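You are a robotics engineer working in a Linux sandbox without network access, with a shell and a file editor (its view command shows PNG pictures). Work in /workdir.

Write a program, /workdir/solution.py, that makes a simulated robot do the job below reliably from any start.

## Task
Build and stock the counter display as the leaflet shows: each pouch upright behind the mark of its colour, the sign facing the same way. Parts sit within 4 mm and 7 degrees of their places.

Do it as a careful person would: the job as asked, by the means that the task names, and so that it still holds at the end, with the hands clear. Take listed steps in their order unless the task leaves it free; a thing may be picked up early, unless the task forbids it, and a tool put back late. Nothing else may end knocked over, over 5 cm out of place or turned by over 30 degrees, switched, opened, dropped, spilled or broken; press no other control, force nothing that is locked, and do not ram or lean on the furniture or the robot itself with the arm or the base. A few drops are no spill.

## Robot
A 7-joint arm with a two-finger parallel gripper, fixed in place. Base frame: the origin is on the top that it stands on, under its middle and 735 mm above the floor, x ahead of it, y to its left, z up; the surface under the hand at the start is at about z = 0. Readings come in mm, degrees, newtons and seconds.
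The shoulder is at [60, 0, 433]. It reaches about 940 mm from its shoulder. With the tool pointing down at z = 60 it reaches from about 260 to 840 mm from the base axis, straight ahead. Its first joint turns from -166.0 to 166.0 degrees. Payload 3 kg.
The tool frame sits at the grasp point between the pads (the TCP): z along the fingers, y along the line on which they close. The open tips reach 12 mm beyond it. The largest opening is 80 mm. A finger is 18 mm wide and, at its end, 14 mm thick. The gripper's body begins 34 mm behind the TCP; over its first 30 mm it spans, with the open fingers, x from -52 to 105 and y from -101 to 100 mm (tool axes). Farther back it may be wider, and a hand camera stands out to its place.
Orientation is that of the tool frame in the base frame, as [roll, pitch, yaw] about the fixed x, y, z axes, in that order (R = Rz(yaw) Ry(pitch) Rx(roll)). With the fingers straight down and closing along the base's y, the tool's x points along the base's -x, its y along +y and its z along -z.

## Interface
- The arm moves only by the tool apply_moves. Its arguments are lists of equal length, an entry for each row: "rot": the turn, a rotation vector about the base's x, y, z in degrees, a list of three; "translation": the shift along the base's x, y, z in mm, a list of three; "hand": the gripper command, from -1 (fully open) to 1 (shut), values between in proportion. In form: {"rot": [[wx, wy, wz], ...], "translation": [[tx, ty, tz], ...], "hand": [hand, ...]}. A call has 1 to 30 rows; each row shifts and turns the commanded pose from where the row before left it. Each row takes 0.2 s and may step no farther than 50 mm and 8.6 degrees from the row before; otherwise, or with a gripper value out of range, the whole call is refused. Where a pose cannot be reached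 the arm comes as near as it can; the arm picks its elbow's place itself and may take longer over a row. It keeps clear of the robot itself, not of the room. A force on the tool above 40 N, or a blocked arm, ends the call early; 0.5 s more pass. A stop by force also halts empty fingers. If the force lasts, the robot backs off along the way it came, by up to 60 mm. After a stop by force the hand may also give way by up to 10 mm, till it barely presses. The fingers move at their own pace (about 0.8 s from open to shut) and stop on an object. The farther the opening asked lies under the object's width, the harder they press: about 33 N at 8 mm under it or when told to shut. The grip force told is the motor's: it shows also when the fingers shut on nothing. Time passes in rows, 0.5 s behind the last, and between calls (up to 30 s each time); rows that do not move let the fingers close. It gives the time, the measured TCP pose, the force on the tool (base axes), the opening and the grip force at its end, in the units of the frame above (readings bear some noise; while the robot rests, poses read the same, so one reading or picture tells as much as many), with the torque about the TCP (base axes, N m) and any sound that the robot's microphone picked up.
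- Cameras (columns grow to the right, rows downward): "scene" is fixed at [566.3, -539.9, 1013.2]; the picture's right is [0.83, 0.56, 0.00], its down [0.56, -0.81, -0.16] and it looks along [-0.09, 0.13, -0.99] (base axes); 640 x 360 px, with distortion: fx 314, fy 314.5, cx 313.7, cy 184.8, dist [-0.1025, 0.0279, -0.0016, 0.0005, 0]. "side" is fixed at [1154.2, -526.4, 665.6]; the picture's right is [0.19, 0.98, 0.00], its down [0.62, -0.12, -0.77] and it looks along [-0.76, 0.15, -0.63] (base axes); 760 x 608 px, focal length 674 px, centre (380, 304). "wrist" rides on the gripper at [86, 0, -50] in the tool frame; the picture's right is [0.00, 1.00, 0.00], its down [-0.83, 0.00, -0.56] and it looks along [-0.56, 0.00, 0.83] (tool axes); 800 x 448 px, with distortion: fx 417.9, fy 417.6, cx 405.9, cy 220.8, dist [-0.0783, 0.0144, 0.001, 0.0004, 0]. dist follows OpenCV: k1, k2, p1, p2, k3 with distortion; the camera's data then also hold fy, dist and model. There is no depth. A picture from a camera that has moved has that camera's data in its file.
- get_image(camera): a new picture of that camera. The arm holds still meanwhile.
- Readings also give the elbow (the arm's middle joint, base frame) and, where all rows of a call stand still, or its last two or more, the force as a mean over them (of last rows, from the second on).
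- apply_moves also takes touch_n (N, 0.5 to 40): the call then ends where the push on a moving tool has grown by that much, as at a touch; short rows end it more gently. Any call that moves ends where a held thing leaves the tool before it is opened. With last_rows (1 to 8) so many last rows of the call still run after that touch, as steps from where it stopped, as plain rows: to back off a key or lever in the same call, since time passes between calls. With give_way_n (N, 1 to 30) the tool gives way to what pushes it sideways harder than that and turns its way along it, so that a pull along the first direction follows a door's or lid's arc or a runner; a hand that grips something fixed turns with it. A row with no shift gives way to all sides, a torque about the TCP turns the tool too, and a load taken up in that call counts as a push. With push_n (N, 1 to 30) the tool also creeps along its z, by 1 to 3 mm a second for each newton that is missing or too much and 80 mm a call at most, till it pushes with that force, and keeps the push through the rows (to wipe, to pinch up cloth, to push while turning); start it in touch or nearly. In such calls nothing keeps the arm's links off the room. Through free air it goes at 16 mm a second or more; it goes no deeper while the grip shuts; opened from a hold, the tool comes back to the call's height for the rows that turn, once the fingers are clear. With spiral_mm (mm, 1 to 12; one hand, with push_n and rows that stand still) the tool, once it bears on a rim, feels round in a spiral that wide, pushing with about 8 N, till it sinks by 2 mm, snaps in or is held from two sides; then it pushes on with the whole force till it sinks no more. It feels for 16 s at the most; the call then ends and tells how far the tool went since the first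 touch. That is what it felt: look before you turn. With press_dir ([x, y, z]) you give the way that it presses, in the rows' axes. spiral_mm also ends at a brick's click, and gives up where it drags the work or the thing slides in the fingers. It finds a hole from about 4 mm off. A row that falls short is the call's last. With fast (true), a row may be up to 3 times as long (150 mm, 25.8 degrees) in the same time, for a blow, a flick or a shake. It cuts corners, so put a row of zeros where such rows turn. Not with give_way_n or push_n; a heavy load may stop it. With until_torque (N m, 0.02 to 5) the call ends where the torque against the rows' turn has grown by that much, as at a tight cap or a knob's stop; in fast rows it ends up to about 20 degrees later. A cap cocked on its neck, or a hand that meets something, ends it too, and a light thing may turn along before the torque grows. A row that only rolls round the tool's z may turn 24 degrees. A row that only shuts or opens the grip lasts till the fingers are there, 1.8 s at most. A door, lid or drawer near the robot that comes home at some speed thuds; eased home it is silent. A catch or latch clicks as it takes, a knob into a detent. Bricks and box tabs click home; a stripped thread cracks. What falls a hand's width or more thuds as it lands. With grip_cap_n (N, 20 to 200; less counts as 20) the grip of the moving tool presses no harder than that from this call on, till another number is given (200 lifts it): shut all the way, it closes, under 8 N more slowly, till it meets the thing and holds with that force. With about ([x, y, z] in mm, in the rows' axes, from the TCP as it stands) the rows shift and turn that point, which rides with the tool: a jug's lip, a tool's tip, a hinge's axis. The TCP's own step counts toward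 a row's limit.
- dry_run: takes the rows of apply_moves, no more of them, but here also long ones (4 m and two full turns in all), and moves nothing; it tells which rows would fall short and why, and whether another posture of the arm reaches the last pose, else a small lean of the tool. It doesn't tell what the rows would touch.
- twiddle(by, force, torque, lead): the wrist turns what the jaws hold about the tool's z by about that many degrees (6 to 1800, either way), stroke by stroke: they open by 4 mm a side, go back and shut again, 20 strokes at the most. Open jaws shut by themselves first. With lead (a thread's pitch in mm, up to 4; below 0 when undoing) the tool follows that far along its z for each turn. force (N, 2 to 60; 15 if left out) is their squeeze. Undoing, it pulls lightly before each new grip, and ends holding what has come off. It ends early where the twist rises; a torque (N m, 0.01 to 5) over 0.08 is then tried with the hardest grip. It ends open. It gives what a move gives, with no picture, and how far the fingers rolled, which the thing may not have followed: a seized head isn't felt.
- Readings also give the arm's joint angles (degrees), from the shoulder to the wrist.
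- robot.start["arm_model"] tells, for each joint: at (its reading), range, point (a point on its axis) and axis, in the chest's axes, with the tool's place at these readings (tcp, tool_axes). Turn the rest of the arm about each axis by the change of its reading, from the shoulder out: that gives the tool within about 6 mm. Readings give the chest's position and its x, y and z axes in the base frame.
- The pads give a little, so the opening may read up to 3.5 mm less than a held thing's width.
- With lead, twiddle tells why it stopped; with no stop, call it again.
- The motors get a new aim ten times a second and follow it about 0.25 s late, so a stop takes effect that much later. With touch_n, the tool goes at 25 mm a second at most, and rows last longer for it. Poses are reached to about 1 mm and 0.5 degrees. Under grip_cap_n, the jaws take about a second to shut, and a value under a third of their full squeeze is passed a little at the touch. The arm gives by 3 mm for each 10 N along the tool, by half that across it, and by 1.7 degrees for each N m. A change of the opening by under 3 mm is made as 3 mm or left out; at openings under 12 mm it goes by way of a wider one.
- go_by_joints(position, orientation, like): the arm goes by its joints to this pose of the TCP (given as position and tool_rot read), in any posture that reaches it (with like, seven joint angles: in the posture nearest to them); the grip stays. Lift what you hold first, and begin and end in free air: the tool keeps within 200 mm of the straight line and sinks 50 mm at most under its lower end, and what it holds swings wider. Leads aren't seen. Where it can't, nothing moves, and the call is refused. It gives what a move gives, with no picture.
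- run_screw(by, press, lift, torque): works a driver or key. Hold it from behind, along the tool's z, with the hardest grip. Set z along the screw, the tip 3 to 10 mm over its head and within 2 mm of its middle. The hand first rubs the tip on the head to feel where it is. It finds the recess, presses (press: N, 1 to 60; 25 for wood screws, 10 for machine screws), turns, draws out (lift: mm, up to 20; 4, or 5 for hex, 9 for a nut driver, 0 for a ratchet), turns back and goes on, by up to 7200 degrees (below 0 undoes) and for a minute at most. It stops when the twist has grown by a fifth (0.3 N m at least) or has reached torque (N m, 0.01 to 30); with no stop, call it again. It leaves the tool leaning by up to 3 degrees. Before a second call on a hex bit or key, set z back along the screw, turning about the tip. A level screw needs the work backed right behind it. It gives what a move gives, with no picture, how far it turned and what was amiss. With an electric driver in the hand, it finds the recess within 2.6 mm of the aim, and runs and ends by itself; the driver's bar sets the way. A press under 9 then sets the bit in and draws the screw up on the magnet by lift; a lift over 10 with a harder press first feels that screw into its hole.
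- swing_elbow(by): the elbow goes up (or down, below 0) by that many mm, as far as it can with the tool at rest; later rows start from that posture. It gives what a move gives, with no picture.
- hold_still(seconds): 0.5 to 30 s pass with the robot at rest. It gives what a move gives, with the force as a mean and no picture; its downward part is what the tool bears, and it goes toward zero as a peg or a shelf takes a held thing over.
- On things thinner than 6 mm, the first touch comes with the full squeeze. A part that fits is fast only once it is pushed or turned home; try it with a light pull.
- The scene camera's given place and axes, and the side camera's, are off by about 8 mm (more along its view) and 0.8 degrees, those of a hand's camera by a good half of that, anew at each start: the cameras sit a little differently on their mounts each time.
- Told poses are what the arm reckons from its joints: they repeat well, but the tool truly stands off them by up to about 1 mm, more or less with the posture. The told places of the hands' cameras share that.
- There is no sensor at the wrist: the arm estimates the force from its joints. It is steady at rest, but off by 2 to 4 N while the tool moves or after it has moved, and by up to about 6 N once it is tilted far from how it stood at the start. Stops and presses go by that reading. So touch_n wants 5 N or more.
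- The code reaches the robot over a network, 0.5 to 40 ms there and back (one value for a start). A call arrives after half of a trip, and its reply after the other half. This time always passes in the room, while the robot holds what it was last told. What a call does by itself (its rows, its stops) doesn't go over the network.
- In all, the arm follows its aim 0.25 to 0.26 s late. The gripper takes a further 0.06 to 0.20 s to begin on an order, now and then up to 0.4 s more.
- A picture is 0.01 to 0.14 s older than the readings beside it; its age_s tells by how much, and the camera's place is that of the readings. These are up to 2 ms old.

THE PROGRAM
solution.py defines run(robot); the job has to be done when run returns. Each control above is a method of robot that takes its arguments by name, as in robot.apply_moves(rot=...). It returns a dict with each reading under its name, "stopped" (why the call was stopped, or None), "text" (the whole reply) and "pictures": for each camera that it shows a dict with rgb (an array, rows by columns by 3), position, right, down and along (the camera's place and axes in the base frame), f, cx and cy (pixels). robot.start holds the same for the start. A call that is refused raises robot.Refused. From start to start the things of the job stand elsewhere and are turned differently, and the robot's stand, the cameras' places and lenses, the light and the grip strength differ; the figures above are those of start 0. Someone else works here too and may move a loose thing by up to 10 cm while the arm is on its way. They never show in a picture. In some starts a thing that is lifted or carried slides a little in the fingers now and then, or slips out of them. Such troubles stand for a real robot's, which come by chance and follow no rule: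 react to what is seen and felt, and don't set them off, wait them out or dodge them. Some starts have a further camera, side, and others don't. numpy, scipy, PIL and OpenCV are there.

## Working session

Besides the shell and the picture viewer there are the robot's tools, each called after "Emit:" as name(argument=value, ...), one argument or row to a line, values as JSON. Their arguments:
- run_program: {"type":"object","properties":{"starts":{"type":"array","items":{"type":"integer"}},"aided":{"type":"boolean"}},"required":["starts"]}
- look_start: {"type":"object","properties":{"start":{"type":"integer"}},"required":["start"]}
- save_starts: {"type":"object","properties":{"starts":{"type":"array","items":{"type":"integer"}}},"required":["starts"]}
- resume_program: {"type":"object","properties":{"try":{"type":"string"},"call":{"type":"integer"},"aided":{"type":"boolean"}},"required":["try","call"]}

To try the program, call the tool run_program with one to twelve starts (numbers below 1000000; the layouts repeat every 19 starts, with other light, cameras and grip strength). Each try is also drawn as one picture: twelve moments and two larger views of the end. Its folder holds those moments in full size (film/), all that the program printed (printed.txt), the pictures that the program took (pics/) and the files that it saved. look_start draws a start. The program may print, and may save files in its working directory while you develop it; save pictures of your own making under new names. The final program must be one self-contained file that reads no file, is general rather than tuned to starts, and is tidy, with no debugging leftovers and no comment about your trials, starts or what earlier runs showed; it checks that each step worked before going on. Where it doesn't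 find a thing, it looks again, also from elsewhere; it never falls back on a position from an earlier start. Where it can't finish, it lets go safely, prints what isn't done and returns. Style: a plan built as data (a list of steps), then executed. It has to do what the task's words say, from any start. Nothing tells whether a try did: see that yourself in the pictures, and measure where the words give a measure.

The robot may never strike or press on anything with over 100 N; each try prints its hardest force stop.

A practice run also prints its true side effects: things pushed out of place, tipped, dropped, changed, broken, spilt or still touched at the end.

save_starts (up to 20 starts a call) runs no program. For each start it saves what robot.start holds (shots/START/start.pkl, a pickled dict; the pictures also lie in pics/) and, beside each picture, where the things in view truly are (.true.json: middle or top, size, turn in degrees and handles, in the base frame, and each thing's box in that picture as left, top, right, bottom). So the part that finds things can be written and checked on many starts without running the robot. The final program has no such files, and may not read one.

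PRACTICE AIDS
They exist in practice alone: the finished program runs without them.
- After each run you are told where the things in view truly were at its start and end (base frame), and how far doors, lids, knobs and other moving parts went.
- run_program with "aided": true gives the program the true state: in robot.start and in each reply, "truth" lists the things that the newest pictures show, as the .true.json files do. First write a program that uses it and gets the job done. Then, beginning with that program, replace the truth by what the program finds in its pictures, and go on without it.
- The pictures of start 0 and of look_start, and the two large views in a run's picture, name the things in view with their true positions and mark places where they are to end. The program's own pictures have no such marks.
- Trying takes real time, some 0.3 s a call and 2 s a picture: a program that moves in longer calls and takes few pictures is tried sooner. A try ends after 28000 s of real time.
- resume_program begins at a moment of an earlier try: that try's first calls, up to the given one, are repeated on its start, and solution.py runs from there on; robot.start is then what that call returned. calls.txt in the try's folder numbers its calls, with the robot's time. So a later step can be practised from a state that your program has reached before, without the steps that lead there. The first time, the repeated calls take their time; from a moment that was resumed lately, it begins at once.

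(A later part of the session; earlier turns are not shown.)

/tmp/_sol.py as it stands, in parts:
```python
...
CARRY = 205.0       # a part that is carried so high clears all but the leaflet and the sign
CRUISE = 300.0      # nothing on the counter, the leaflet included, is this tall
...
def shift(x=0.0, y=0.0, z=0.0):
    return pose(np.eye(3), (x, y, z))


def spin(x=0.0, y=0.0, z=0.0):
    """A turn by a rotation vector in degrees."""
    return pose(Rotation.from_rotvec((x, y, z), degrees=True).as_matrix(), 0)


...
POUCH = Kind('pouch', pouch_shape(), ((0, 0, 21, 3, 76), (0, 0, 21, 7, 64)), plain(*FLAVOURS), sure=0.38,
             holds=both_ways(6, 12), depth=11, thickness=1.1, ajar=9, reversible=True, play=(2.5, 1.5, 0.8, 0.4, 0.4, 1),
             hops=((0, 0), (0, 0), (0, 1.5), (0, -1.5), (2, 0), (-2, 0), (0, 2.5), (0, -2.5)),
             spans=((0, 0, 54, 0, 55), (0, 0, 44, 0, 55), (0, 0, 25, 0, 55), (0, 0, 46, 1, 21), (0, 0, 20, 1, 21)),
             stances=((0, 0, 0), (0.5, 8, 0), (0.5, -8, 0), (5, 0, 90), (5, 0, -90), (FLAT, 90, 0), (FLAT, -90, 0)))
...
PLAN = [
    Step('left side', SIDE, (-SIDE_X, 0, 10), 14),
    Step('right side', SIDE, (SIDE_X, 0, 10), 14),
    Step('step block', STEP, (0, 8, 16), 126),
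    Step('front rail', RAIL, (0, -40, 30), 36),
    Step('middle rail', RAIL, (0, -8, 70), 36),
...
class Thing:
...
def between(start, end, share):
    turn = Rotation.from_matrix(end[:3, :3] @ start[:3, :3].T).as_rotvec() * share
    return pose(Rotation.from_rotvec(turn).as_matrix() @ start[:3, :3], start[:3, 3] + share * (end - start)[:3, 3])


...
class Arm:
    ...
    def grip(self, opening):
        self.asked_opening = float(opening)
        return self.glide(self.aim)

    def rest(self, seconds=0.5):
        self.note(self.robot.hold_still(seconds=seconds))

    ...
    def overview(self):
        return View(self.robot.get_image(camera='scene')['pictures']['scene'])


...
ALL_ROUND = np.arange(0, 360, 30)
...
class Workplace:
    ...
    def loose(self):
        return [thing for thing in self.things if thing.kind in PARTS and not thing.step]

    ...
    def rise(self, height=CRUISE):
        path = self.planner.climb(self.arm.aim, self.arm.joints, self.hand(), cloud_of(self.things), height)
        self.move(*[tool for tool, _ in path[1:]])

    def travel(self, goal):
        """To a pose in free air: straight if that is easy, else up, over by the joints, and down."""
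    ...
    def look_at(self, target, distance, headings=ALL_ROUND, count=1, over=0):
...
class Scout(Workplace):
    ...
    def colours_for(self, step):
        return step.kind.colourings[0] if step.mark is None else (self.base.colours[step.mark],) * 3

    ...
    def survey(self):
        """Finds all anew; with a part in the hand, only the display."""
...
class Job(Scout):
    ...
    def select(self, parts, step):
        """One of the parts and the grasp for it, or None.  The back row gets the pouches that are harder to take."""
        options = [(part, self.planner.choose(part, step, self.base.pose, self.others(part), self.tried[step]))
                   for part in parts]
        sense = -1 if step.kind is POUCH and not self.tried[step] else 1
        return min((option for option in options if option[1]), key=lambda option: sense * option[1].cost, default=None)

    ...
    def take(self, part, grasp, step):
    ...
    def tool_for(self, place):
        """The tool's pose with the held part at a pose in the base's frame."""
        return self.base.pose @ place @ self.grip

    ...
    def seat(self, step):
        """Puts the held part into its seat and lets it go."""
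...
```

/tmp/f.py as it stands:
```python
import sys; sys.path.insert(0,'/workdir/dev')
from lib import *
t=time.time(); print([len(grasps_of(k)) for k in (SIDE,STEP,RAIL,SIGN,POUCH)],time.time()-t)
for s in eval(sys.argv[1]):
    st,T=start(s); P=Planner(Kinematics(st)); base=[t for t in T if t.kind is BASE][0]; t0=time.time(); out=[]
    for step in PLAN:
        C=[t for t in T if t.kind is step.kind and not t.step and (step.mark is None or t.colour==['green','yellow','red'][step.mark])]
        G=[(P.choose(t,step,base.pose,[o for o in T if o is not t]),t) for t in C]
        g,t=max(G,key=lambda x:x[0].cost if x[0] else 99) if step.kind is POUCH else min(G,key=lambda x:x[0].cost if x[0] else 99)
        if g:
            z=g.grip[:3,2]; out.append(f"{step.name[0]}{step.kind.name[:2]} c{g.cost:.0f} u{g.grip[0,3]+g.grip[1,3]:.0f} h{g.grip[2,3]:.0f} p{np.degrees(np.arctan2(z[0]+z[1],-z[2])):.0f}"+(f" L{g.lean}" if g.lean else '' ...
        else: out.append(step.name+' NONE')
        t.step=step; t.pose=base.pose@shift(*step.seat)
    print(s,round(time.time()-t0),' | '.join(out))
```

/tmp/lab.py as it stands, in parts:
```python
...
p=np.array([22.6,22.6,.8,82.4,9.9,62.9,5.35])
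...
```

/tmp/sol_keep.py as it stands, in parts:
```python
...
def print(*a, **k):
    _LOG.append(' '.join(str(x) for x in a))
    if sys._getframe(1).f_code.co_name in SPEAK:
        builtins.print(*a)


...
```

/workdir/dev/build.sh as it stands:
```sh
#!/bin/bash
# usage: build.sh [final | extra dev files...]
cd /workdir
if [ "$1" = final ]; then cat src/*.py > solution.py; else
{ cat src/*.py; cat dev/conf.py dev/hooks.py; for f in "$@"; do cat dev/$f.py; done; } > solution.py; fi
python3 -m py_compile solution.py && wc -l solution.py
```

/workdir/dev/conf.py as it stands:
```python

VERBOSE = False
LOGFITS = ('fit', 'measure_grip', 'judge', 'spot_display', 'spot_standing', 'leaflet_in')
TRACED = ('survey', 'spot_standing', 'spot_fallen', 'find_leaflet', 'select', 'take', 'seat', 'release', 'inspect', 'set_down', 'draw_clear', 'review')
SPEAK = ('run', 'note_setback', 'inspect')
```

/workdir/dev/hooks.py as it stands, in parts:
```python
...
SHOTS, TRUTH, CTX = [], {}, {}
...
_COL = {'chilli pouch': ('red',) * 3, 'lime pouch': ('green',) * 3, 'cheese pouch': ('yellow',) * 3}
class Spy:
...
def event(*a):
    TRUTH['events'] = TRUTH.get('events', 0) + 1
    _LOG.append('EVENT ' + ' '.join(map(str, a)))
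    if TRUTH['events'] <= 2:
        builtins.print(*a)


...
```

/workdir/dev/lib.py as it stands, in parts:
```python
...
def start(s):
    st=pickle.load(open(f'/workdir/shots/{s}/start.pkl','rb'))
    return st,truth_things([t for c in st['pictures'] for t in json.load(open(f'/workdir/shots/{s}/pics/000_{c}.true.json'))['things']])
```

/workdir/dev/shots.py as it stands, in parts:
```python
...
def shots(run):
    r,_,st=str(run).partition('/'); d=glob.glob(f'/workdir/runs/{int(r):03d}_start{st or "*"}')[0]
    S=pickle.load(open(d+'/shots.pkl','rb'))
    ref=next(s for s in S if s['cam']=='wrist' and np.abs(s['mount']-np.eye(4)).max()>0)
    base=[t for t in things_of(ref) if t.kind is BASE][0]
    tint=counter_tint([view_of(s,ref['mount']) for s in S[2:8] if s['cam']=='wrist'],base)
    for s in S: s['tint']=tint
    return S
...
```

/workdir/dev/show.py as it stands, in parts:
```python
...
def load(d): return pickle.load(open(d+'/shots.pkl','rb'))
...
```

View /tmp/v.png

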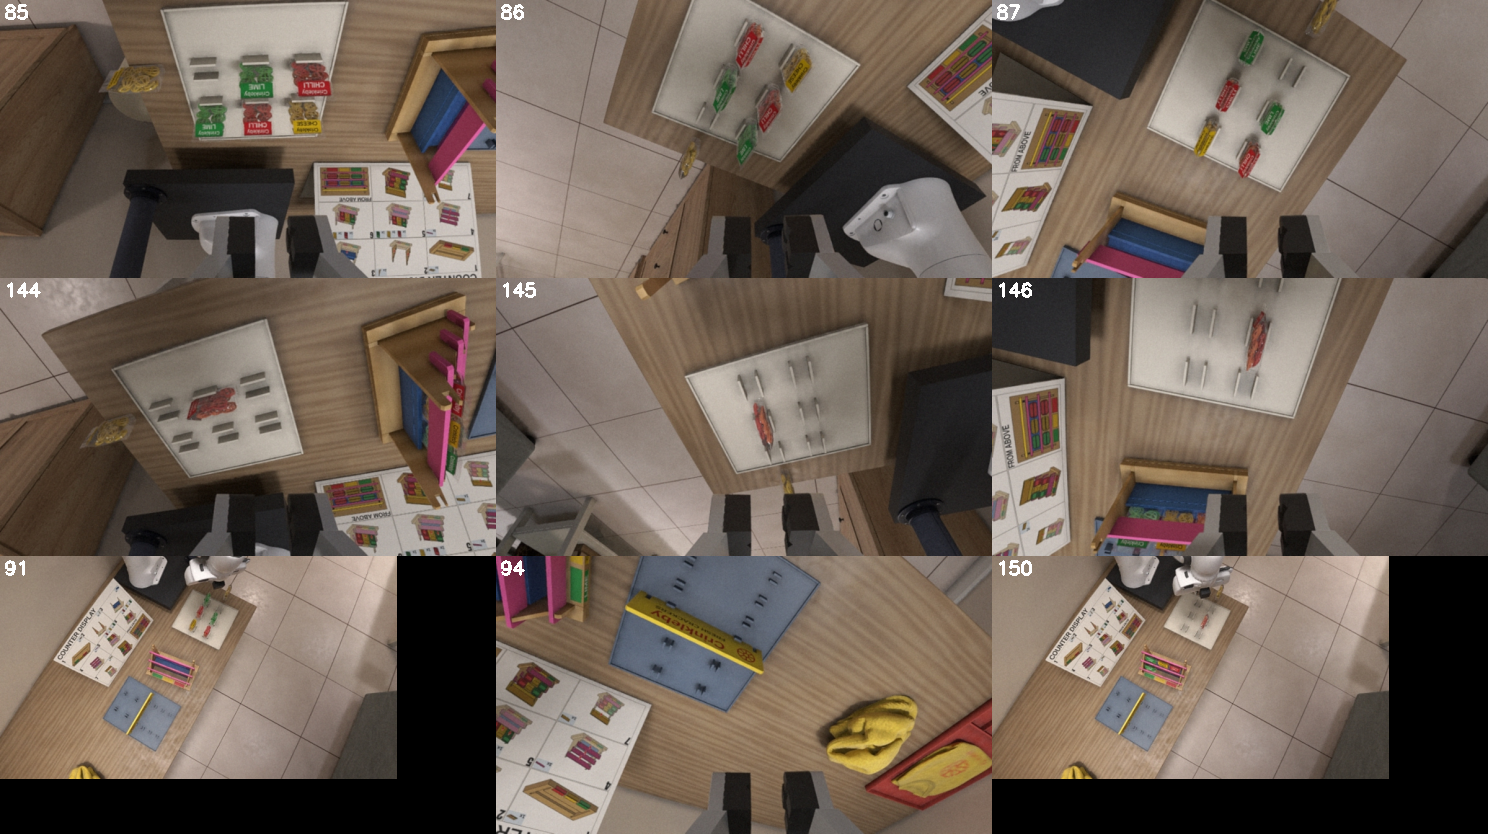

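```bash
cd /workdir; cat src/20_vision.py; grep -n "def pouch_shape" -A22 src/10_geometry.py
```

```text
# ---------------------------------------------------------------- pictures and edge fitting

# Doubts for edge fits: shifts along and turns about the x, y and z of a part or, for a held one, of the tool.
STILL = (1.5, 1.5, 0.6, 0.3, 0.3, 0.7)
ACROSS = (0.3, 1.2, 0.4, 0.3, 0.3, 0.7)
REGISTERED = (1, 1, 1, 0.1, 0.1, 0.1)
ADRIFT = (1.5, 1.5, 1.5, 2, 2, 2)
ROUGH = (7, 7, 10, 1.2, 1.2, 3)
FIRM = (0.8, 1.2, 0.6, 0.4, 0.4, 0.4)
SLID = (1, 1.2, 6, 0.6, 3, 0.5)
SWUNG = (3, 1.2, 6, 0.6, 14, 0.5)
TWISTED = (3, 3, 3, 6, 5, 4)


def sample(image, pixels):
    return cv2.remap(image, pixels.astype(np.float32), None, cv2.INTER_CUBIC, borderMode=cv2.BORDER_REPLICATE)


class View:
    """One picture with its camera.  eye is the camera's pose: x right, y down, z along the view."""

    def __init__(self, picture):
        self.rgb = np.asarray(picture['rgb'])
        self.smooth = cv2.GaussianBlur(self.rgb.astype(np.float32), (0, 0), 0.6)
        axes = Rotation.from_matrix(np.array([picture[key] for key in ('right', 'down', 'along')]).T).as_matrix()
        self.told = pose(axes, picture['position'])
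        self.eye = self.told
        self.focal = np.array([picture['f'], picture.get('fy', picture['f'])])
        self.centre = np.array([picture['cx'], picture['cy']])
        self.lens = picture.get('dist', [0] * 5)
        self.size = np.array(self.rgb.shape[1::-1])
        self.tool = None
        self.opening = None
        self.carried = []
        self.counter_tint = None
        self.likenesses = {}

    @cached_property
    def vividness(self):
        """How pure the colour is, with thin lettering filled in."""
        purity = 1 - (self.smooth.min(2) + 8) / (self.smooth.max(2) + 8)
        return cv2.morphologyEx(purity, cv2.MORPH_CLOSE, cv2.getStructuringElement(cv2.MORPH_ELLIPSE, (7, 7)))

    @cached_property
    def tint(self):
        return -np.diff(np.log(cv2.GaussianBlur(self.smooth, (0, 0), 1).clip(0) + 8))

    def likeness(self, colour):
        """How well each pixel shows a colour, from 0 to 1."""
        if colour in self.likenesses:
            return self.likenesses[colour]
        if colour in TINTS:
            off = (self.tint - self.counter_tint - TINTS[colour][:2]) / TINTS[colour][2:]
            likeness = np.exp(-0.7 * (off ** 4).sum(2))
        else:
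            hue, width, purity = COLOURS[colour]
            hues = cv2.cvtColor(self.smooth, cv2.COLOR_RGB2HSV)[..., 0]
            likeness = np.exp(-(wrap(hues - hue) / width) ** 4) * np.clip(0.5 + (self.vividness - purity) / 0.16, 0, 1)
        return self.likenesses.setdefault(colour, likeness.astype(np.float32))

    def project(self, points, eye=None):
        """Pixels of the points; those behind or far beside the camera land outside the picture."""
        local = apply(inv(self.eye if eye is None else eye), points)
        depth = np.maximum(local[..., 2], 1e-3)
        x, y = np.clip(local[..., 0] / depth, -1.6, 1.6), np.clip(local[..., 1] / depth, -1.6, 1.6)
        k1, k2, p1, p2, k3 = self.lens
        r2 = x * x + y * y
        gain = 1 + r2 * (k1 + r2 * (k2 + r2 * k3))
        bent = np.stack([x * gain + 2 * p1 * x * y + p2 * (r2 + 2 * x * x),
                         y * gain + 2 * p2 * x * y + p1 * (r2 + 2 * y * y)], -1)
        return bent * self.focal + self.centre

    def contains(self, pixels, margin=5):
        return ((pixels > margin) & (pixels < self.size - 1 - margin)).all(-1)

    def blocked(self, points, others, shape=None):
        """At what share of its length each line of sight meets the hand, its load or another thing; inf if not."""
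        blockers = [(other.shape, other.pose, 0.8) for other in (*others, *self.carried)]
        if shape is not None:
            blockers.append((*shape, -0.1))
        if self.tool is not None:
            blockers.append((finger_shape(round(self.opening)), self.tool, 2.0))
        shares = np.full(len(points), np.inf)
        for blocker, place, grown in blockers:
            back = inv(place)
            local, eye = apply(back, points), apply(back, self.eye[:3, 3])
            ray = local - eye
            share = np.clip(ray @ (blocker.middle - eye) / (ray * ray).sum(1), 0, 1)
            close = np.linalg.norm(eye + share[:, None] * ray - blocker.middle, axis=1) < blocker.radius + 3
            if close.any():
                shares[close] = np.minimum(shares[close], blocker.entry(eye, local[close], grown))
        return shares

    def open_to(self, points, shape=None, others=()):
        """Which points are in the picture and not hidden."""
        seen = self.contains(self.project(points))
        seen[seen] = np.isinf(self.blocked(points[seen], others, shape))
        return seen

    def depths(self, things):
        """How far along the view the things are at each pixel; inf where there is none."""
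        grid = np.stack(np.meshgrid(*[np.arange(1.5, size, 4) for size in self.size]), -1)
        flat = cv2.undistortPoints(((grid - self.centre) / self.focal).reshape(-1, 1, 2), np.eye(3), np.array(self.lens, float))
        shares = self.blocked(apply(self.eye, 2000 * np.c_[flat[:, 0], np.ones(len(flat))]), things)
        return 2000 * shares.reshape(grid.shape[:2]).repeat(4, 0).repeat(4, 1)[:self.size[1], :self.size[0]]


class Probes:
    """Short scans across the edges that a thing should show in a view."""

    def __init__(self, view, shape, place, chosen, reach):
        self.view, self.reach = view, reach
        self.local = shape.points[chosen]
        points = apply(place, self.local)
        self.pixels = view.project(points)
        along = view.project(points + shape.tangents[chosen] @ place[:3, :3].T) - self.pixels
        along /= np.linalg.norm(along, axis=1, keepdims=True) + 1e-9
        self.normals = along[:, ::-1] * (-1, 1)
        self.weights = self.uncrowded(shape.edge_numbers[chosen])
        steps = np.arange(-reach - 1, reach + 1.1, 0.5)
        line = self.pixels[:, None] + steps[:, None] * self.normals[:, None]
        image = view.vividness if shape.labelled else view.smooth
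        scan = sum(sample(image, line + k * along[:, None]) for k in (-1.5, 0, 1.5)) / 3
        if shape.labelled:
            slope = 6 * (scan[:, :-2] - scan[:, 2:]).clip(0)
        else:
            scan /= 2 * np.sqrt(scan.mean((1, 2), keepdims=True).clip(0) + 20)
            slope = np.linalg.norm(scan[:, 2:] - scan[:, :-2], axis=2)
        before, self.slope, after = slope[:, :-2], slope[:, 1:-1], slope[:, 2:]
        floor = max(0.1, 2.2 * np.percentile(slope, 30))
        self.peaks = (self.slope > before) & (self.slope >= after) & (self.slope > floor)
        self.strength = np.where(self.peaks, self.slope / (self.slope + 3 * floor), 0)
        self.offsets = steps[2:-2] + 0.25 * (before - after) / np.minimum(before - 2 * self.slope + after, -1e-6)

    def uncrowded(self, edge_numbers):
        """Less weight where a parallel edge lies so close that the two blur into one."""
        weights = np.ones(len(self.pixels))
        a, b = cKDTree(self.pixels).query_pairs(9, output_type='ndarray').T
        across = np.abs(((self.pixels[a] - self.pixels[b]) * self.normals[a]).sum(1))
        parallel = np.abs((self.normals[a] * self.normals[b]).sum(1)) > 0.95
        crowded = (edge_numbers[a] != edge_numbers[b]) & parallel & (across < 3.2)
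        weights[a[crowded]] = weights[b[crowded]] = 0.15
        return weights

    def slopes(self, transforms):
        """How far each edge moves across itself under each of these changed poses (thing, eye)."""
        moved = [self.view.project(apply(place, self.local), eye) for place, eye in transforms]
        return ((np.array(moved) - self.pixels) * self.normals).sum(2).T

    def votes(self, offsets, blur):
        """The support for each column of trial offsets."""
        width = np.arange(-int(4 * blur) - 1, int(4 * blur) + 2)
        table = np.zeros_like(self.strength)
        padded = np.pad(self.strength, ((0, 0), (len(width) // 2,) * 2))
        for start, k in enumerate(width):
            np.maximum(table, padded[:, start:start + table.shape[1]] * np.exp(-(k / 2 / blur) ** 2 / 2), out=table)
        table[:, [0, -1]] = 0
        index = np.clip(np.rint(2 * (offsets + self.reach)), 0, table.shape[1] - 1).astype(int)
        return self.weights @ np.take_along_axis(table, index, 1)

    def nearest(self, blur):
        """The offset of the likeliest edge in each scan, and its weight (0 where there is none)."""
        score = np.where(self.peaks, np.sqrt(self.slope) * np.exp(-(self.offsets / blur) ** 2 / 2), 0)
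        rows, best = np.arange(len(score)), score.argmax(1)
        return self.offsets[rows, best], self.strength[rows, best] * self.weights

    def found(self):
        return (self.peaks & (np.abs(self.offsets) < 0.9)).any(1)


@dataclass
class Fit:
    pose: np.ndarray
    support: float = 0.0    # the share of the expected edges that are there
    count: float = 0.0      # how many edge points were expected
    ends: float = 0.0       # the same share for the edges that fix the place along the pivot's x

    def good(self, support=0.6, count=25):
        return self.support >= support and self.count >= count


def probe(views, shape, place, others, reach, shown=None):
    """Probes for each view, and which edge points they stand for."""
    if shown is None:
        shown = [view.open_to(apply(place, shape.points), (shape, place), others) for view in views]
    return [Probes(view, shape, place, chosen, reach) for view, chosen in zip(views, shown) if chosen.sum() > 3], shown


def fit_edges(views, shape, place, doubt, others=(), pivot=None):
    """Moves a shape from a guessed pose till its edges lie on those in the views.

    doubt holds the guess's standard deviations: shifts along and turns about the axes of pivot,
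    a pose in the shape's frame.
    """
    doubt = np.maximum(np.array(doubt, float), 1e-4)
    pivot = shift(*shape.middle) if pivot is None else pivot
    change, width = np.zeros(6), 1.0
    random = np.random.default_rng(0)

    def placed(step):
        return place @ pivot @ nudge(step) @ inv(pivot)

    def linear(probes):
        return probes.slopes([(placed(change + 0.01 * axis), None) for axis in np.eye(6)]) / 0.01

    for _ in range(4):
        scans, _ = probe(views, shape, placed(change), others, 1)
        if not scans:
            return Fit(place)
        slopes = [linear(scan) for scan in scans]
        sway = np.percentile(np.linalg.norm(np.vstack(slopes) * doubt * width, axis=1), 70)
        if sway < 1:
            break
        scans, _ = probe(views, shape, placed(change), others, int(min(3 * sway + 3, 70)))
        trials, scale = random.normal(size=(1500, 6)) * doubt * width, width
        for _ in range(3):
            trials[0] = 0 if scale == width else trials[0]
            score = sum(scan.votes(slope @ trials.T, max(0.7, sway * scale / width / 5))
                        for scan, slope in zip(scans, slopes))
            score = score / (score.max() + 1e-9) - 0.004 * (((change + trials) / doubt) ** 2).sum(1)
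            leaders = trials[np.argsort(-score)[:20]]
            scale *= 0.4
            trials = np.vstack([leaders, np.repeat(leaders, 30, 0) + random.normal(size=(600, 6)) * doubt * scale])
        change, width = change + leaders[0], width * 0.3
    shown = None
    for blur in (2.5, 2.0, 1.5, 1.2, 1.0, 1.0):
        scans, shown = probe(views, shape, placed(change), others, 5, shown)
        if not scans:
            return Fit(place)
        slopes = np.vstack([linear(scan) for scan in scans])
        offsets, weights = np.hstack([scan.nearest(blur) for scan in scans])
        step = np.zeros(6)
        for _ in range(4):
            trust = weights / (1 + ((offsets - slopes @ step) / (0.4 * blur)) ** 2) ** 2 / EDGE_NOISE ** 2
            normal = slopes.T * trust @ slopes + np.diag(doubt ** -2)
            step = np.linalg.solve(normal, slopes.T @ (trust * offsets) - change / doubt ** 2)
        change += step
    weights, found = np.hstack([(scan.weights, scan.found()) for scan in scans])
    across = weights * (np.abs(slopes[:, 0]) > 0.3 * np.linalg.norm(slopes[:, :3], axis=1))
    return Fit(placed(change), weights @ found / weights.sum(), weights.sum(), across @ found / (across.sum() + 1))


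def calibrate(views, shape, place, mount):
    """Fits the hand camera's offset on its mount and a level shape's pose to views from all round.

    Returns the offset, the pose, and the worst view's share of edges that are where they should be.
    """
    doubt = np.r_[6, 6, 12, 1, 1, 1, 20, 20, 0.7, 0.1, 0.1, 5, np.tile([0.3, 0.3, 0.3, 0.03, 0.03, 0.03], len(views))]
    sightings = []
    for view in views:
        view.eye = view.told @ mount
        own = fit_edges([view], shape, place, (6, 6, 6, 0.8, 0.8, 1.5))
        own = fit_edges([view], shape, own.pose, (1, 1, 2, 0.5, 0.5, 0.3))
        scans, _ = probe([view], shape, own.pose, (), 5)
        if not scans or not own.good():
            return mount, place, 0.0
        offsets, weights = scans[0].nearest(1.0)
        sightings.append((scans[0], offsets, weights / (1 + (offsets / 0.4) ** 2) ** 2))
    level = shift(*place[:2, 3]) @ spin(z=yaw_of(place))

    def misfits(values):
        return [scan.slopes([(level @ nudge(values[6:12]), scan.view.told @ nudge(values[:6]) @ nudge(wobble))])[:, 0]
                - offsets for (scan, offsets, _), wobble in zip(sightings, values[12:].reshape(-1, 6))]

    def cost(values):
        edges = [misfit * np.sqrt(weights) / EDGE_NOISE for misfit, (_, _, weights) in zip(misfits(values), sightings)]
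        return np.hstack(edges + [values / doubt])

    values = least_squares(cost, np.zeros(len(doubt)), x_scale=doubt, max_nfev=12).x
    wobble = np.abs(values[12:] / doubt[12:]).max()
    shares = [np.average(np.abs(misfit) < 1, weights=weights) for misfit, (_, _, weights) in zip(misfits(values), sightings)]
    return nudge(values[:6]), level @ nudge(values[6:12]), min(shares) if wobble < 6 else 0.0
163:def pouch_shape():
164-    """The film is clear, so only the two labels give edges."""
165-    body = box((-27.5, 27.5), (-10.5, 10.5), (0, 56))
166-    roof = np.vstack([box((-27.5, 27.5), (-10.5, 10.5), (56,)), box((-27.5, 27.5), (-0.4, 0.4), (80,))])
167-    fin = box((-27.5, 27.5), (-0.4, 0.4), (80, 92))
168-    end = [(22.3, 1, 81.3), (22.3, 4.9, 71.4), (22.3, 9.9, 61.5)]
169-    label = [(-22.3, 1, 81.3)] + end + [(-x, y, z) for x, y, z in end[:0:-1]]
170-    return Shape([body, roof, fin], outline(label) + outline(apply(spin(z=180), label)), labelled=True)
171-
172-
173-def base_shape():
174-    inner, outer, end, front, back, top = SIDE_X - 3.4, SIDE_X + 3.4, 53.5, -11.9, 27.9, 24
175-    solids = [box((-inner, inner), (-66, front), (0, top)), box((-inner, inner), (back, 66), (0, top)),
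176-              box((-inner, inner), (front - 1, back + 1), (0, 16))]
177-    edges = outline([(-118, -66, top), (118, -66, top), (118, 66, top), (-118, 66, top)])
178-    edges += [((-inner, y, z), (inner, y, z)) for y in (front, back) for z in (16, top)]
179-    for s in (-1, 1):
180-        solids += [box((s * outer, s * 118), (-66, 66), (0, top))]
181-        solids += [box((s * (inner - 1), s * (outer + 1)), (y * end, y * 66), (0, top)) for y in (-1, 1)]
182-        slot = [(inner, front), (inner, -end), (outer, -end), (outer, end), (inner, end), (inner, back)]
183-        edges += outline([(s * x, y, top) for x, y in slot])[:-1]
184-    for x in MARK_X:
185-        edges += outline([(x - 26, -63.6, 24.6), (x + 26, -63.6, 24.6), (x + 26, -46.6, 24.6), (x - 26, -46.6, 24.6)])
```

```bash
cd /workdir; cat dev/drops.py dev/dropdata.py dev/astray.py dev/stray.py; python3 - <<'EOF'
import pickle
S=pickle.load(open('/workdir/runs/032_start4/shots.pkl','rb'))
for t in S[144]['truth']:
    if 'pouch' in t['name']: print(t)
EOF
```

```text
import sys,re; sys.path.insert(0,'/workdir/dev')
from shots import *
def drops(runs=('17/0','17/4','17/5','17/9','17/13','17/17')):
    for run in runs:
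        r,st=run.split('/'); S=shots(run)
        for l in open(f'/workdir/runs/{int(r):03d}_start{st}/log.txt'):
            if l.startswith('DROP'):
                m=re.match(r'DROP (.*) (\w+) \[(.*)\] (\d+) (\d+)',l)
                yield run,S,BYNAME[m[1]],m[2],np.array(m[3].split(),float),int(m[4]),int(m[5])
def crop(v,at,im=None,half=150,s=1):
    im=np.ascontiguousarray(v.rgb[...,::-1]) if im is None else im
    c=v.project(np.array(at,float))*s
    return cv2.getRectSubPix(im,(int(2*half*s),int(2*half*s*.8)),tuple(map(float,c)))
if __name__=='__main__':
    ims=[]
    for i,(run,S,k,c,at,a,b) in enumerate(drops()):
        v=view_of(S[a+1]); im=crop(v,at,half=160); cv2.putText(im,f'{i} {k.name} {c}',(4,16),0,.55,(255,255,255),2); ims.append(im)
    cv2.imwrite('/tmp/v.png',tile(ims,6))


def run(robot):
    job = CTX['job'] = Job(Spy(robot))
    rng = np.random.default_rng(int(abs(robot.start['position'][0] * 10)))
    order = {0: [0, 3, 6, 7, 12, 2], 1: [3, 4, 8, 9, 1, 10], 2: [2, 12, 11, 6, 0, 5]}[int(rng.integers(3))]
    try:
        job.survey()
        for k in order:
            step = PLAN[k]
            try:
                part, grasp = job.select(step, [])
                was = part.middle
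                job.take(part, grasp, [])
                job.rise()
                goal = job.tool_for(shift(z=205 - step.seat[2]) @ grasp.seat)
                goal[2, 3] = max(goal[2, 3], job.arm.aim[2, 3])
                mid = between(job.arm.aim, goal, rng.uniform(0.3, 1.0))
                job.travel(mid)
                at = job.arm.tool[:3, 3] * (1, 1, 0) + (0, 0, 20)
                job.held = None
                job.arm.grip(40)
                job.arm.rest(2)
                first = len(SHOTS)
                job.look_at(at, 420, ALL_ROUND, count=3, over=CRUISE - 15)
                job.arm.overview()
                print('DROP', step.kind.name, part.colours[0], at, first, len(SHOTS))
            except Trouble as t:
                print('trouble', t)
                job.arm.aim = job.arm.tool
                if job.held:
                    job.held = None
                    job.arm.grip(40)
    except Exception:
        print(traceback.format_exc()[-350:])
    open('log.txt', 'w').write('\n'.join(_LOG) + '\n')
    pickle.dump(SHOTS, open('shots.pkl', 'wb'))
import sys; sys.path.insert(0,'/workdir/dev')
from drops import *
def case(d):
    run,S,k,c,at,a,b=d
    V=[view_of(s) for s in S[a:b] if s['cam']=='wrist']; T=things_of(S[a])
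    L=[t for s in S for t in s['truth'] if 'leaflet' in t['name']][0]
    T.append(Thing(LEAFLET,shift(*L['centre'][:2])@spin(z=L['yaw'])@shift(y=-96.5)))
    tr={tuple(t['centre']):t for s in S[a:b] for t in s['truth'] if KINDS.get(t['name']) is k and (k is not POUCH or COL[t['name']][0]==c)}
    tr=[t for t in tr.values() if not any(x.kind is k and np.linalg.norm(x.middle-t['centre'])<12 for x in T)]
    return V,T,tr
if __name__=='__main__':
  D=list(drops())
  for i in map(int,sys.argv[1:]) if sys.argv[1:] else range(len(D)):
    run,S,k,c,at,a,b=D[i]; V,T,tr=case(D[i]); t=time.time()
    f=find_astray(V,k,c,at,T)
    print(i,k.name,'%.0fs'%(time.time()-t),[t['tilt'] for t in tr],f and 's%.2f n%d e%.0f t%.0f'%(f.support,f.count,min([np.linalg.norm(apply(f.pose,k.shape.middle)-t['centre']) for t in tr],default=-1),tilt_of(f.pose)),flush=True)
    pickle.dump([f and f.pose],open(f'/tmp/astray_{i}.pkl','wb'))
"""python3 dev/stray.py RUN kind colour v v v : find_astray on logged views"""
import sys; sys.path.insert(0,'/workdir/dev')
from shots import *
S=shots(sys.argv[1]); k=BYNAME[sys.argv[2]]; c=sys.argv[3]; n=list(map(int,sys.argv[4:]))
V=[view_of(S[i]) for i in n]; T=[t for t in things_of(S[n[-1]]) if not (t.kind is k and tilt_of(t.pose)>20)]
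tr={tuple(t['centre']):t for i in n for t in S[i]['truth'] if KINDS.get(t['name']) is k and (k is not POUCH or COL[t['name']][0]==c)}
A=sum(np.eye(3)-np.outer(v.eye[:3,2],v.eye[:3,2]) for v in V); b=sum((np.eye(3)-np.outer(v.eye[:3,2],v.eye[:3,2]))@v.eye[:3,3] for v in V)
f=find_astray(V,k,c,np.linalg.solve(A,b),T)
print([(t['centre'],t['tilt']) for t in tr.values()], f and (apply(f.pose,k.shape.middle),tilt_of(f.pose),f.support,f.count))
cv2.imwrite('/tmp/v.png',tile([draw(v,[(k.shape,f.pose)] if f else [],None,1,T) for v in V],2))
{'name': 'chilli pouch', 'centre': [72.0, 426.0, 34.0], 'size': [55.0, 21.0, 92.0], 'yaw': -96.0, 'tilt': 90, 'foot_top_z': [6.0, 61.0]}
{'name': 'lime pouch', 'centre': [431.0, 320.0, 70.0], 'size': [55.0, 21.0, 92.0], 'yaw': -82.0, 'tilt': 0, 'foot_top_z': [24.0, 116.0]}
{'name': 'cheese pouch', 'centre': [-127.0, 416.0, 28.0], 'size': [55.0, 21.0, 92.0], 'yaw': -38.0, 'tilt': 90, 'foot_top_z': [0.0, 55.0]}
{'name': 'cheese pouch', 'centre': [390.0, 373.0, 110.0], 'size': [55.0, 21.0, 92.0], 'yaw': -82.0, 'tilt': 0, 'foot_top_z': [64.0, 156.0]}
{'name': 'chilli pouch', 'centre': [382.0, 430.0, 110.0], 'size': [55.0, 21.0, 92.0], 'yaw': 98.0, 'tilt': 0, 'foot_top_z': [64.0, 156.0]}
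{'name': 'lime pouch', 'centre': [399.0, 314.0, 110.0], 'size': [55.0, 21.0, 92.0], 'yaw': 98.0, 'tilt': 0, 'foot_top_z': [64.0, 156.0]}
{'name': 'pouch tray', 'centre': [70.0, 382.0, 13.0], 'size': [250.0, 280.0, 26.0], 'yaw': -178.0, 'tilt': 0, 'foot_top_z': [0.0, 26.0]}
```

```bash
cd /workdir; for f in runs/0{1,2,3}*/log.txt; do grep -B3 -H "left the tool" $f | grep -E "stop=.*left the" | cut -c1-150; done; python3 - <<'EOF'
import json,glob,collections
c=collections.Counter()
for f in glob.glob('/workdir/shots/*/pics/*.true.json'):
    for t in json.load(open(f))['things']: c[t['name']]+=1
print(c)
EOF
python3 - <<'EOF'
import cv2,numpy as np,glob
ims=[cv2.resize(cv2.imread(f'/workdir/shots/{s}/pics/000_scene.png'),None,fx=.6,fy=.6,interpolation=cv2.INTER_AREA) for s in range(19)]
ims.append(ims[0]*0)
cv2.imwrite('/tmp/v.png',np.vstack([np.hstack(ims[i:i+4]) for i in range(0,20,4)]))
EOF
```

```text
runs/014_start7/log.txt:  [173] apply_moves t=318.6 p=[690.6, -476.6, 313.7] F=[-1.2, 1.0, -2.0] o=0.0 j=[-73, 66, 64, 65, -54, 69, -199] stop=stopped
runs/014_start8/log.txt:  [259] go_by_joints t=426.7 p=[403.5, -436.6, 374.1] F=[2.1, 0.6, 0.2] o=0.0 j=[-47, 7, -3, 118, -8, 59, -56] stop=the held t
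runs/015_start8/log.txt:  [72] apply_moves t=144.7 p=[260.2, -250.7, 198.5] F=[0.7, -0.5, -1.2] o=0.0 j=[-56, 1, 1, 158, 19, 41, 19] stop=stopped in r
runs/016_start17/log.txt:  [686] go_by_joints t=1151.8 p=[419.4, -204.5, 397.8] F=[-1.4, -0.6, -0.4] o=0.0 j=[-30, -21, 0, 146, 0, 55, -68] stop=the h
runs/016_start18/log.txt:  [544] go_by_joints t=995.0 p=[465.8, -324.8, 412.9] F=[-1.0, -1.3, -1.1] o=0.0 j=[-34, 0, -5, 119, 2, 68, 10] stop=the held
runs/020_start17/log.txt:  [158] apply_moves t=266.2 p=[213.3, -634.8, 250.4] F=[-0.8, -1.7, -0.3] o=0.0 j=[-75, 30, -1, 103, 0, 46, -78] stop=stopped
runs/020_start7/log.txt:  [913] apply_moves t=1542.3 p=[128.7, -353.3, 160.0] F=[-1.6, 2.0, -0.7] o=0.0 j=[-79, 9, 0, 162, 0, 9, -86] stop=stopped in 
runs/022_start18/log.txt:  [108] go_by_joints t=244.3 p=[164.4, -299.7, 314.6] F=[1.0, -1.9, -0.5] o=0.0 j=[-69, -17, -2, 154, 0, 65, 1] stop=the held
runs/027_start7/log.txt:  [236] apply_moves t=455.8 p=[143.8, -472.3, 156.6] F=[-0.4, 1.5, -0.9] o=0.0 j=[-72, 21, -6, 140, 7, 19, -92] stop=stopped i
runs/027_start7/log.txt:  [948] go_by_joints t=2005.6 p=[488.9, -376.4, 316.5] F=[-2.4, -1.9, 1.2] o=0.0 j=[-39, 11, -1, 124, -11, 43, -105] stop=the 
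runs/027_start8/log.txt:  [696] apply_moves t=1078.3 p=[167.5, -340.1, 194.3] F=[0.4, 1.4, -1.1] o=0.0 j=[-68, 0, -5, 164, 1, 16, -72] stop=stopped in
runs/027_start8/log.txt:  [807] go_by_joints t=1285.9 p=[283.5, -325.0, 290.3] F=[1.5, -0.4, -0.1] o=0.0 j=[-114, 4, 65, 137, -19, 70, -154] stop=the 
runs/027_start8/log.txt:  [1212] go_by_joints t=2000.2 p=[598.9, -348.4, 336.4] F=[0.1, 2.1, -0.1] o=0.0 j=[-32, 20, 0, 108, -9, 49, -116] stop=the he
runs/030_start7/log.txt:  [472] apply_moves t=787.0 p=[712.0, -349.8, 252.8] F=[-0.5, -0.4, -1.0] o=0.0 j=[-28, 45, 0, 77, 0, 57, -29] stop=stopped in
runs/030_start7/log.txt:  [632] go_by_joints t=1055.8 p=[666.6, -410.6, 328.0] F=[-0.1, 0.7, 0.7] o=0.0 j=[-34, 39, 0, 77, 0, 64, -7] stop=the held th
runs/031_start7/log.txt:  [1550] apply_moves t=3724.1 p=[-89.9, -498.3, 249.6] F=[-1.6, 0.7, 0.4] o=0.0 j=[-108, 12, 0, 134, 25, 34, 80] stop=stopped 
Counter({'pink rail': 171, 'display side': 114, 'chilli pouch': 114, 'lime pouch': 114, 'cheese pouch': 114, 'display base': 57, 'blue step block': 57, 'yellow sign board': 57, 'counter display leaflet': 30, 'pouch tray': 24, 'display parts tray': 21})
```

View /tmp/v.png

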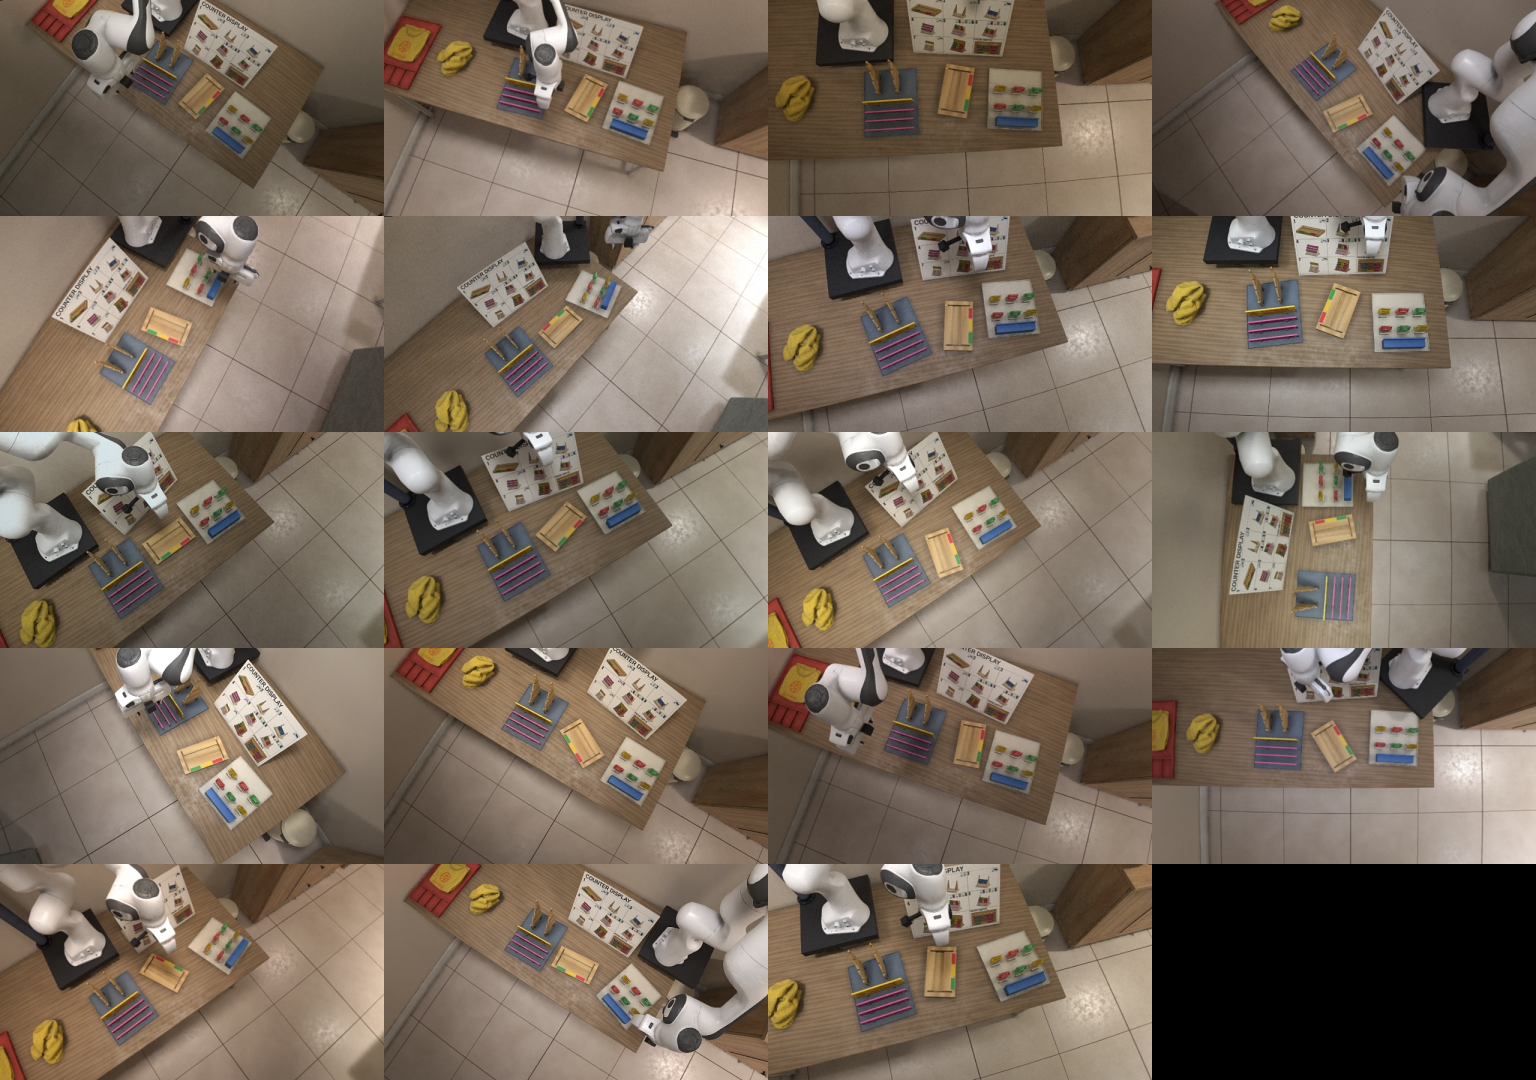

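```bash
cd /workdir; cat > dev/dropdata2.py <<'EOF'


def run(robot):
    job = CTX['job'] = Job(Spy(robot))
    rng = np.random.default_rng(int(abs(robot.start['position'][0] * 10)))
    try:
        job.survey()
        for k in (6, 7, 8, 9, 10, 11):
            step = PLAN[k]
            try:
                parts = [p for p in job.loose() if p.kind is POUCH and p.colours == job.colours_for(step) and not p.astray]
                choice = job.select(parts, step)
                if not choice:
                    continue
                part, grasp = choice
                job.take(part, grasp, step)
                low = rng.random() < 0.5
                job.rise(rng.uniform(70, 200) if low else CARRY)
                if not low:
                    goal = job.tool_for(shift(z=205 - step.seat[2]) @ grasp.seat)
                    goal[2, 3] = max(goal[2, 3], job.arm.aim[2, 3])
                    job.travel(between(job.arm.aim, goal, rng.uniform(0.05, 0.6)))
                at = job.arm.tool[:3, 3] * (1, 1, 0) + (0, 0, 20)
                job.held = None
                job.arm.grip(30)
                job.arm.rest(2)
                job.arm.grip(9)
                first = len(SHOTS)
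                job.look_at(at, 420, ALL_ROUND, count=3, over=CRUISE - 15)
                job.arm.overview()
                mid = len(SHOTS)
                true = {tuple(t['centre']): t for s in SHOTS[first:] for t in s['truth'] or [] if _COL.get(t['name']) == part.colours}.values()
                true = [t for t in true if t['centre'][2] > -20 and not any(x.kind is POUCH and np.linalg.norm(x.middle - t['centre']) < 12 for x in job.things)]
                if not true:
                    builtins.print('lost', k)
                    continue
                t = min(true, key=lambda t: np.linalg.norm(at - t['centre']))
                job.look_at(t['centre'] + rng.normal(size=3) * 7, 215, ALL_ROUND, count=4, over=110)
                print('DROP', part.colours[0], at, first, mid, len(SHOTS), t['centre'], t['yaw'], t['tilt'])
                builtins.print(k, t['centre'], t['tilt'])
                job.things.append(Thing(POUCH, shift(*t['centre']) @ spin(z=t['yaw']) @ spin(x=t['tilt']) @ shift(z=-46), part.colours, astray=True))
            except Trouble as t:
                builtins.print('trouble', str(t)[:40])
                job.arm.aim = job.arm.tool
                if job.held:
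                    job.held = None
                    job.arm.grip(30)
                job.rise()
    except Exception:
        builtins.print(traceback.format_exc()[-350:])
    open('log.txt', 'w').write('\n'.join(_LOG) + '\n')
    pickle.dump(SHOTS, open('shots.pkl', 'wb'))
EOF
sed -i "s/if TRUTH\['events'\] <= 2:/if TRUTH['events'] <= SAY_EVENTS:/" dev/hooks.py; printf '\nSAY_EVENTS = 0\n' >> dev/conf.py; dev/build.sh dropdata2
```

```text
2279 solution.py
```

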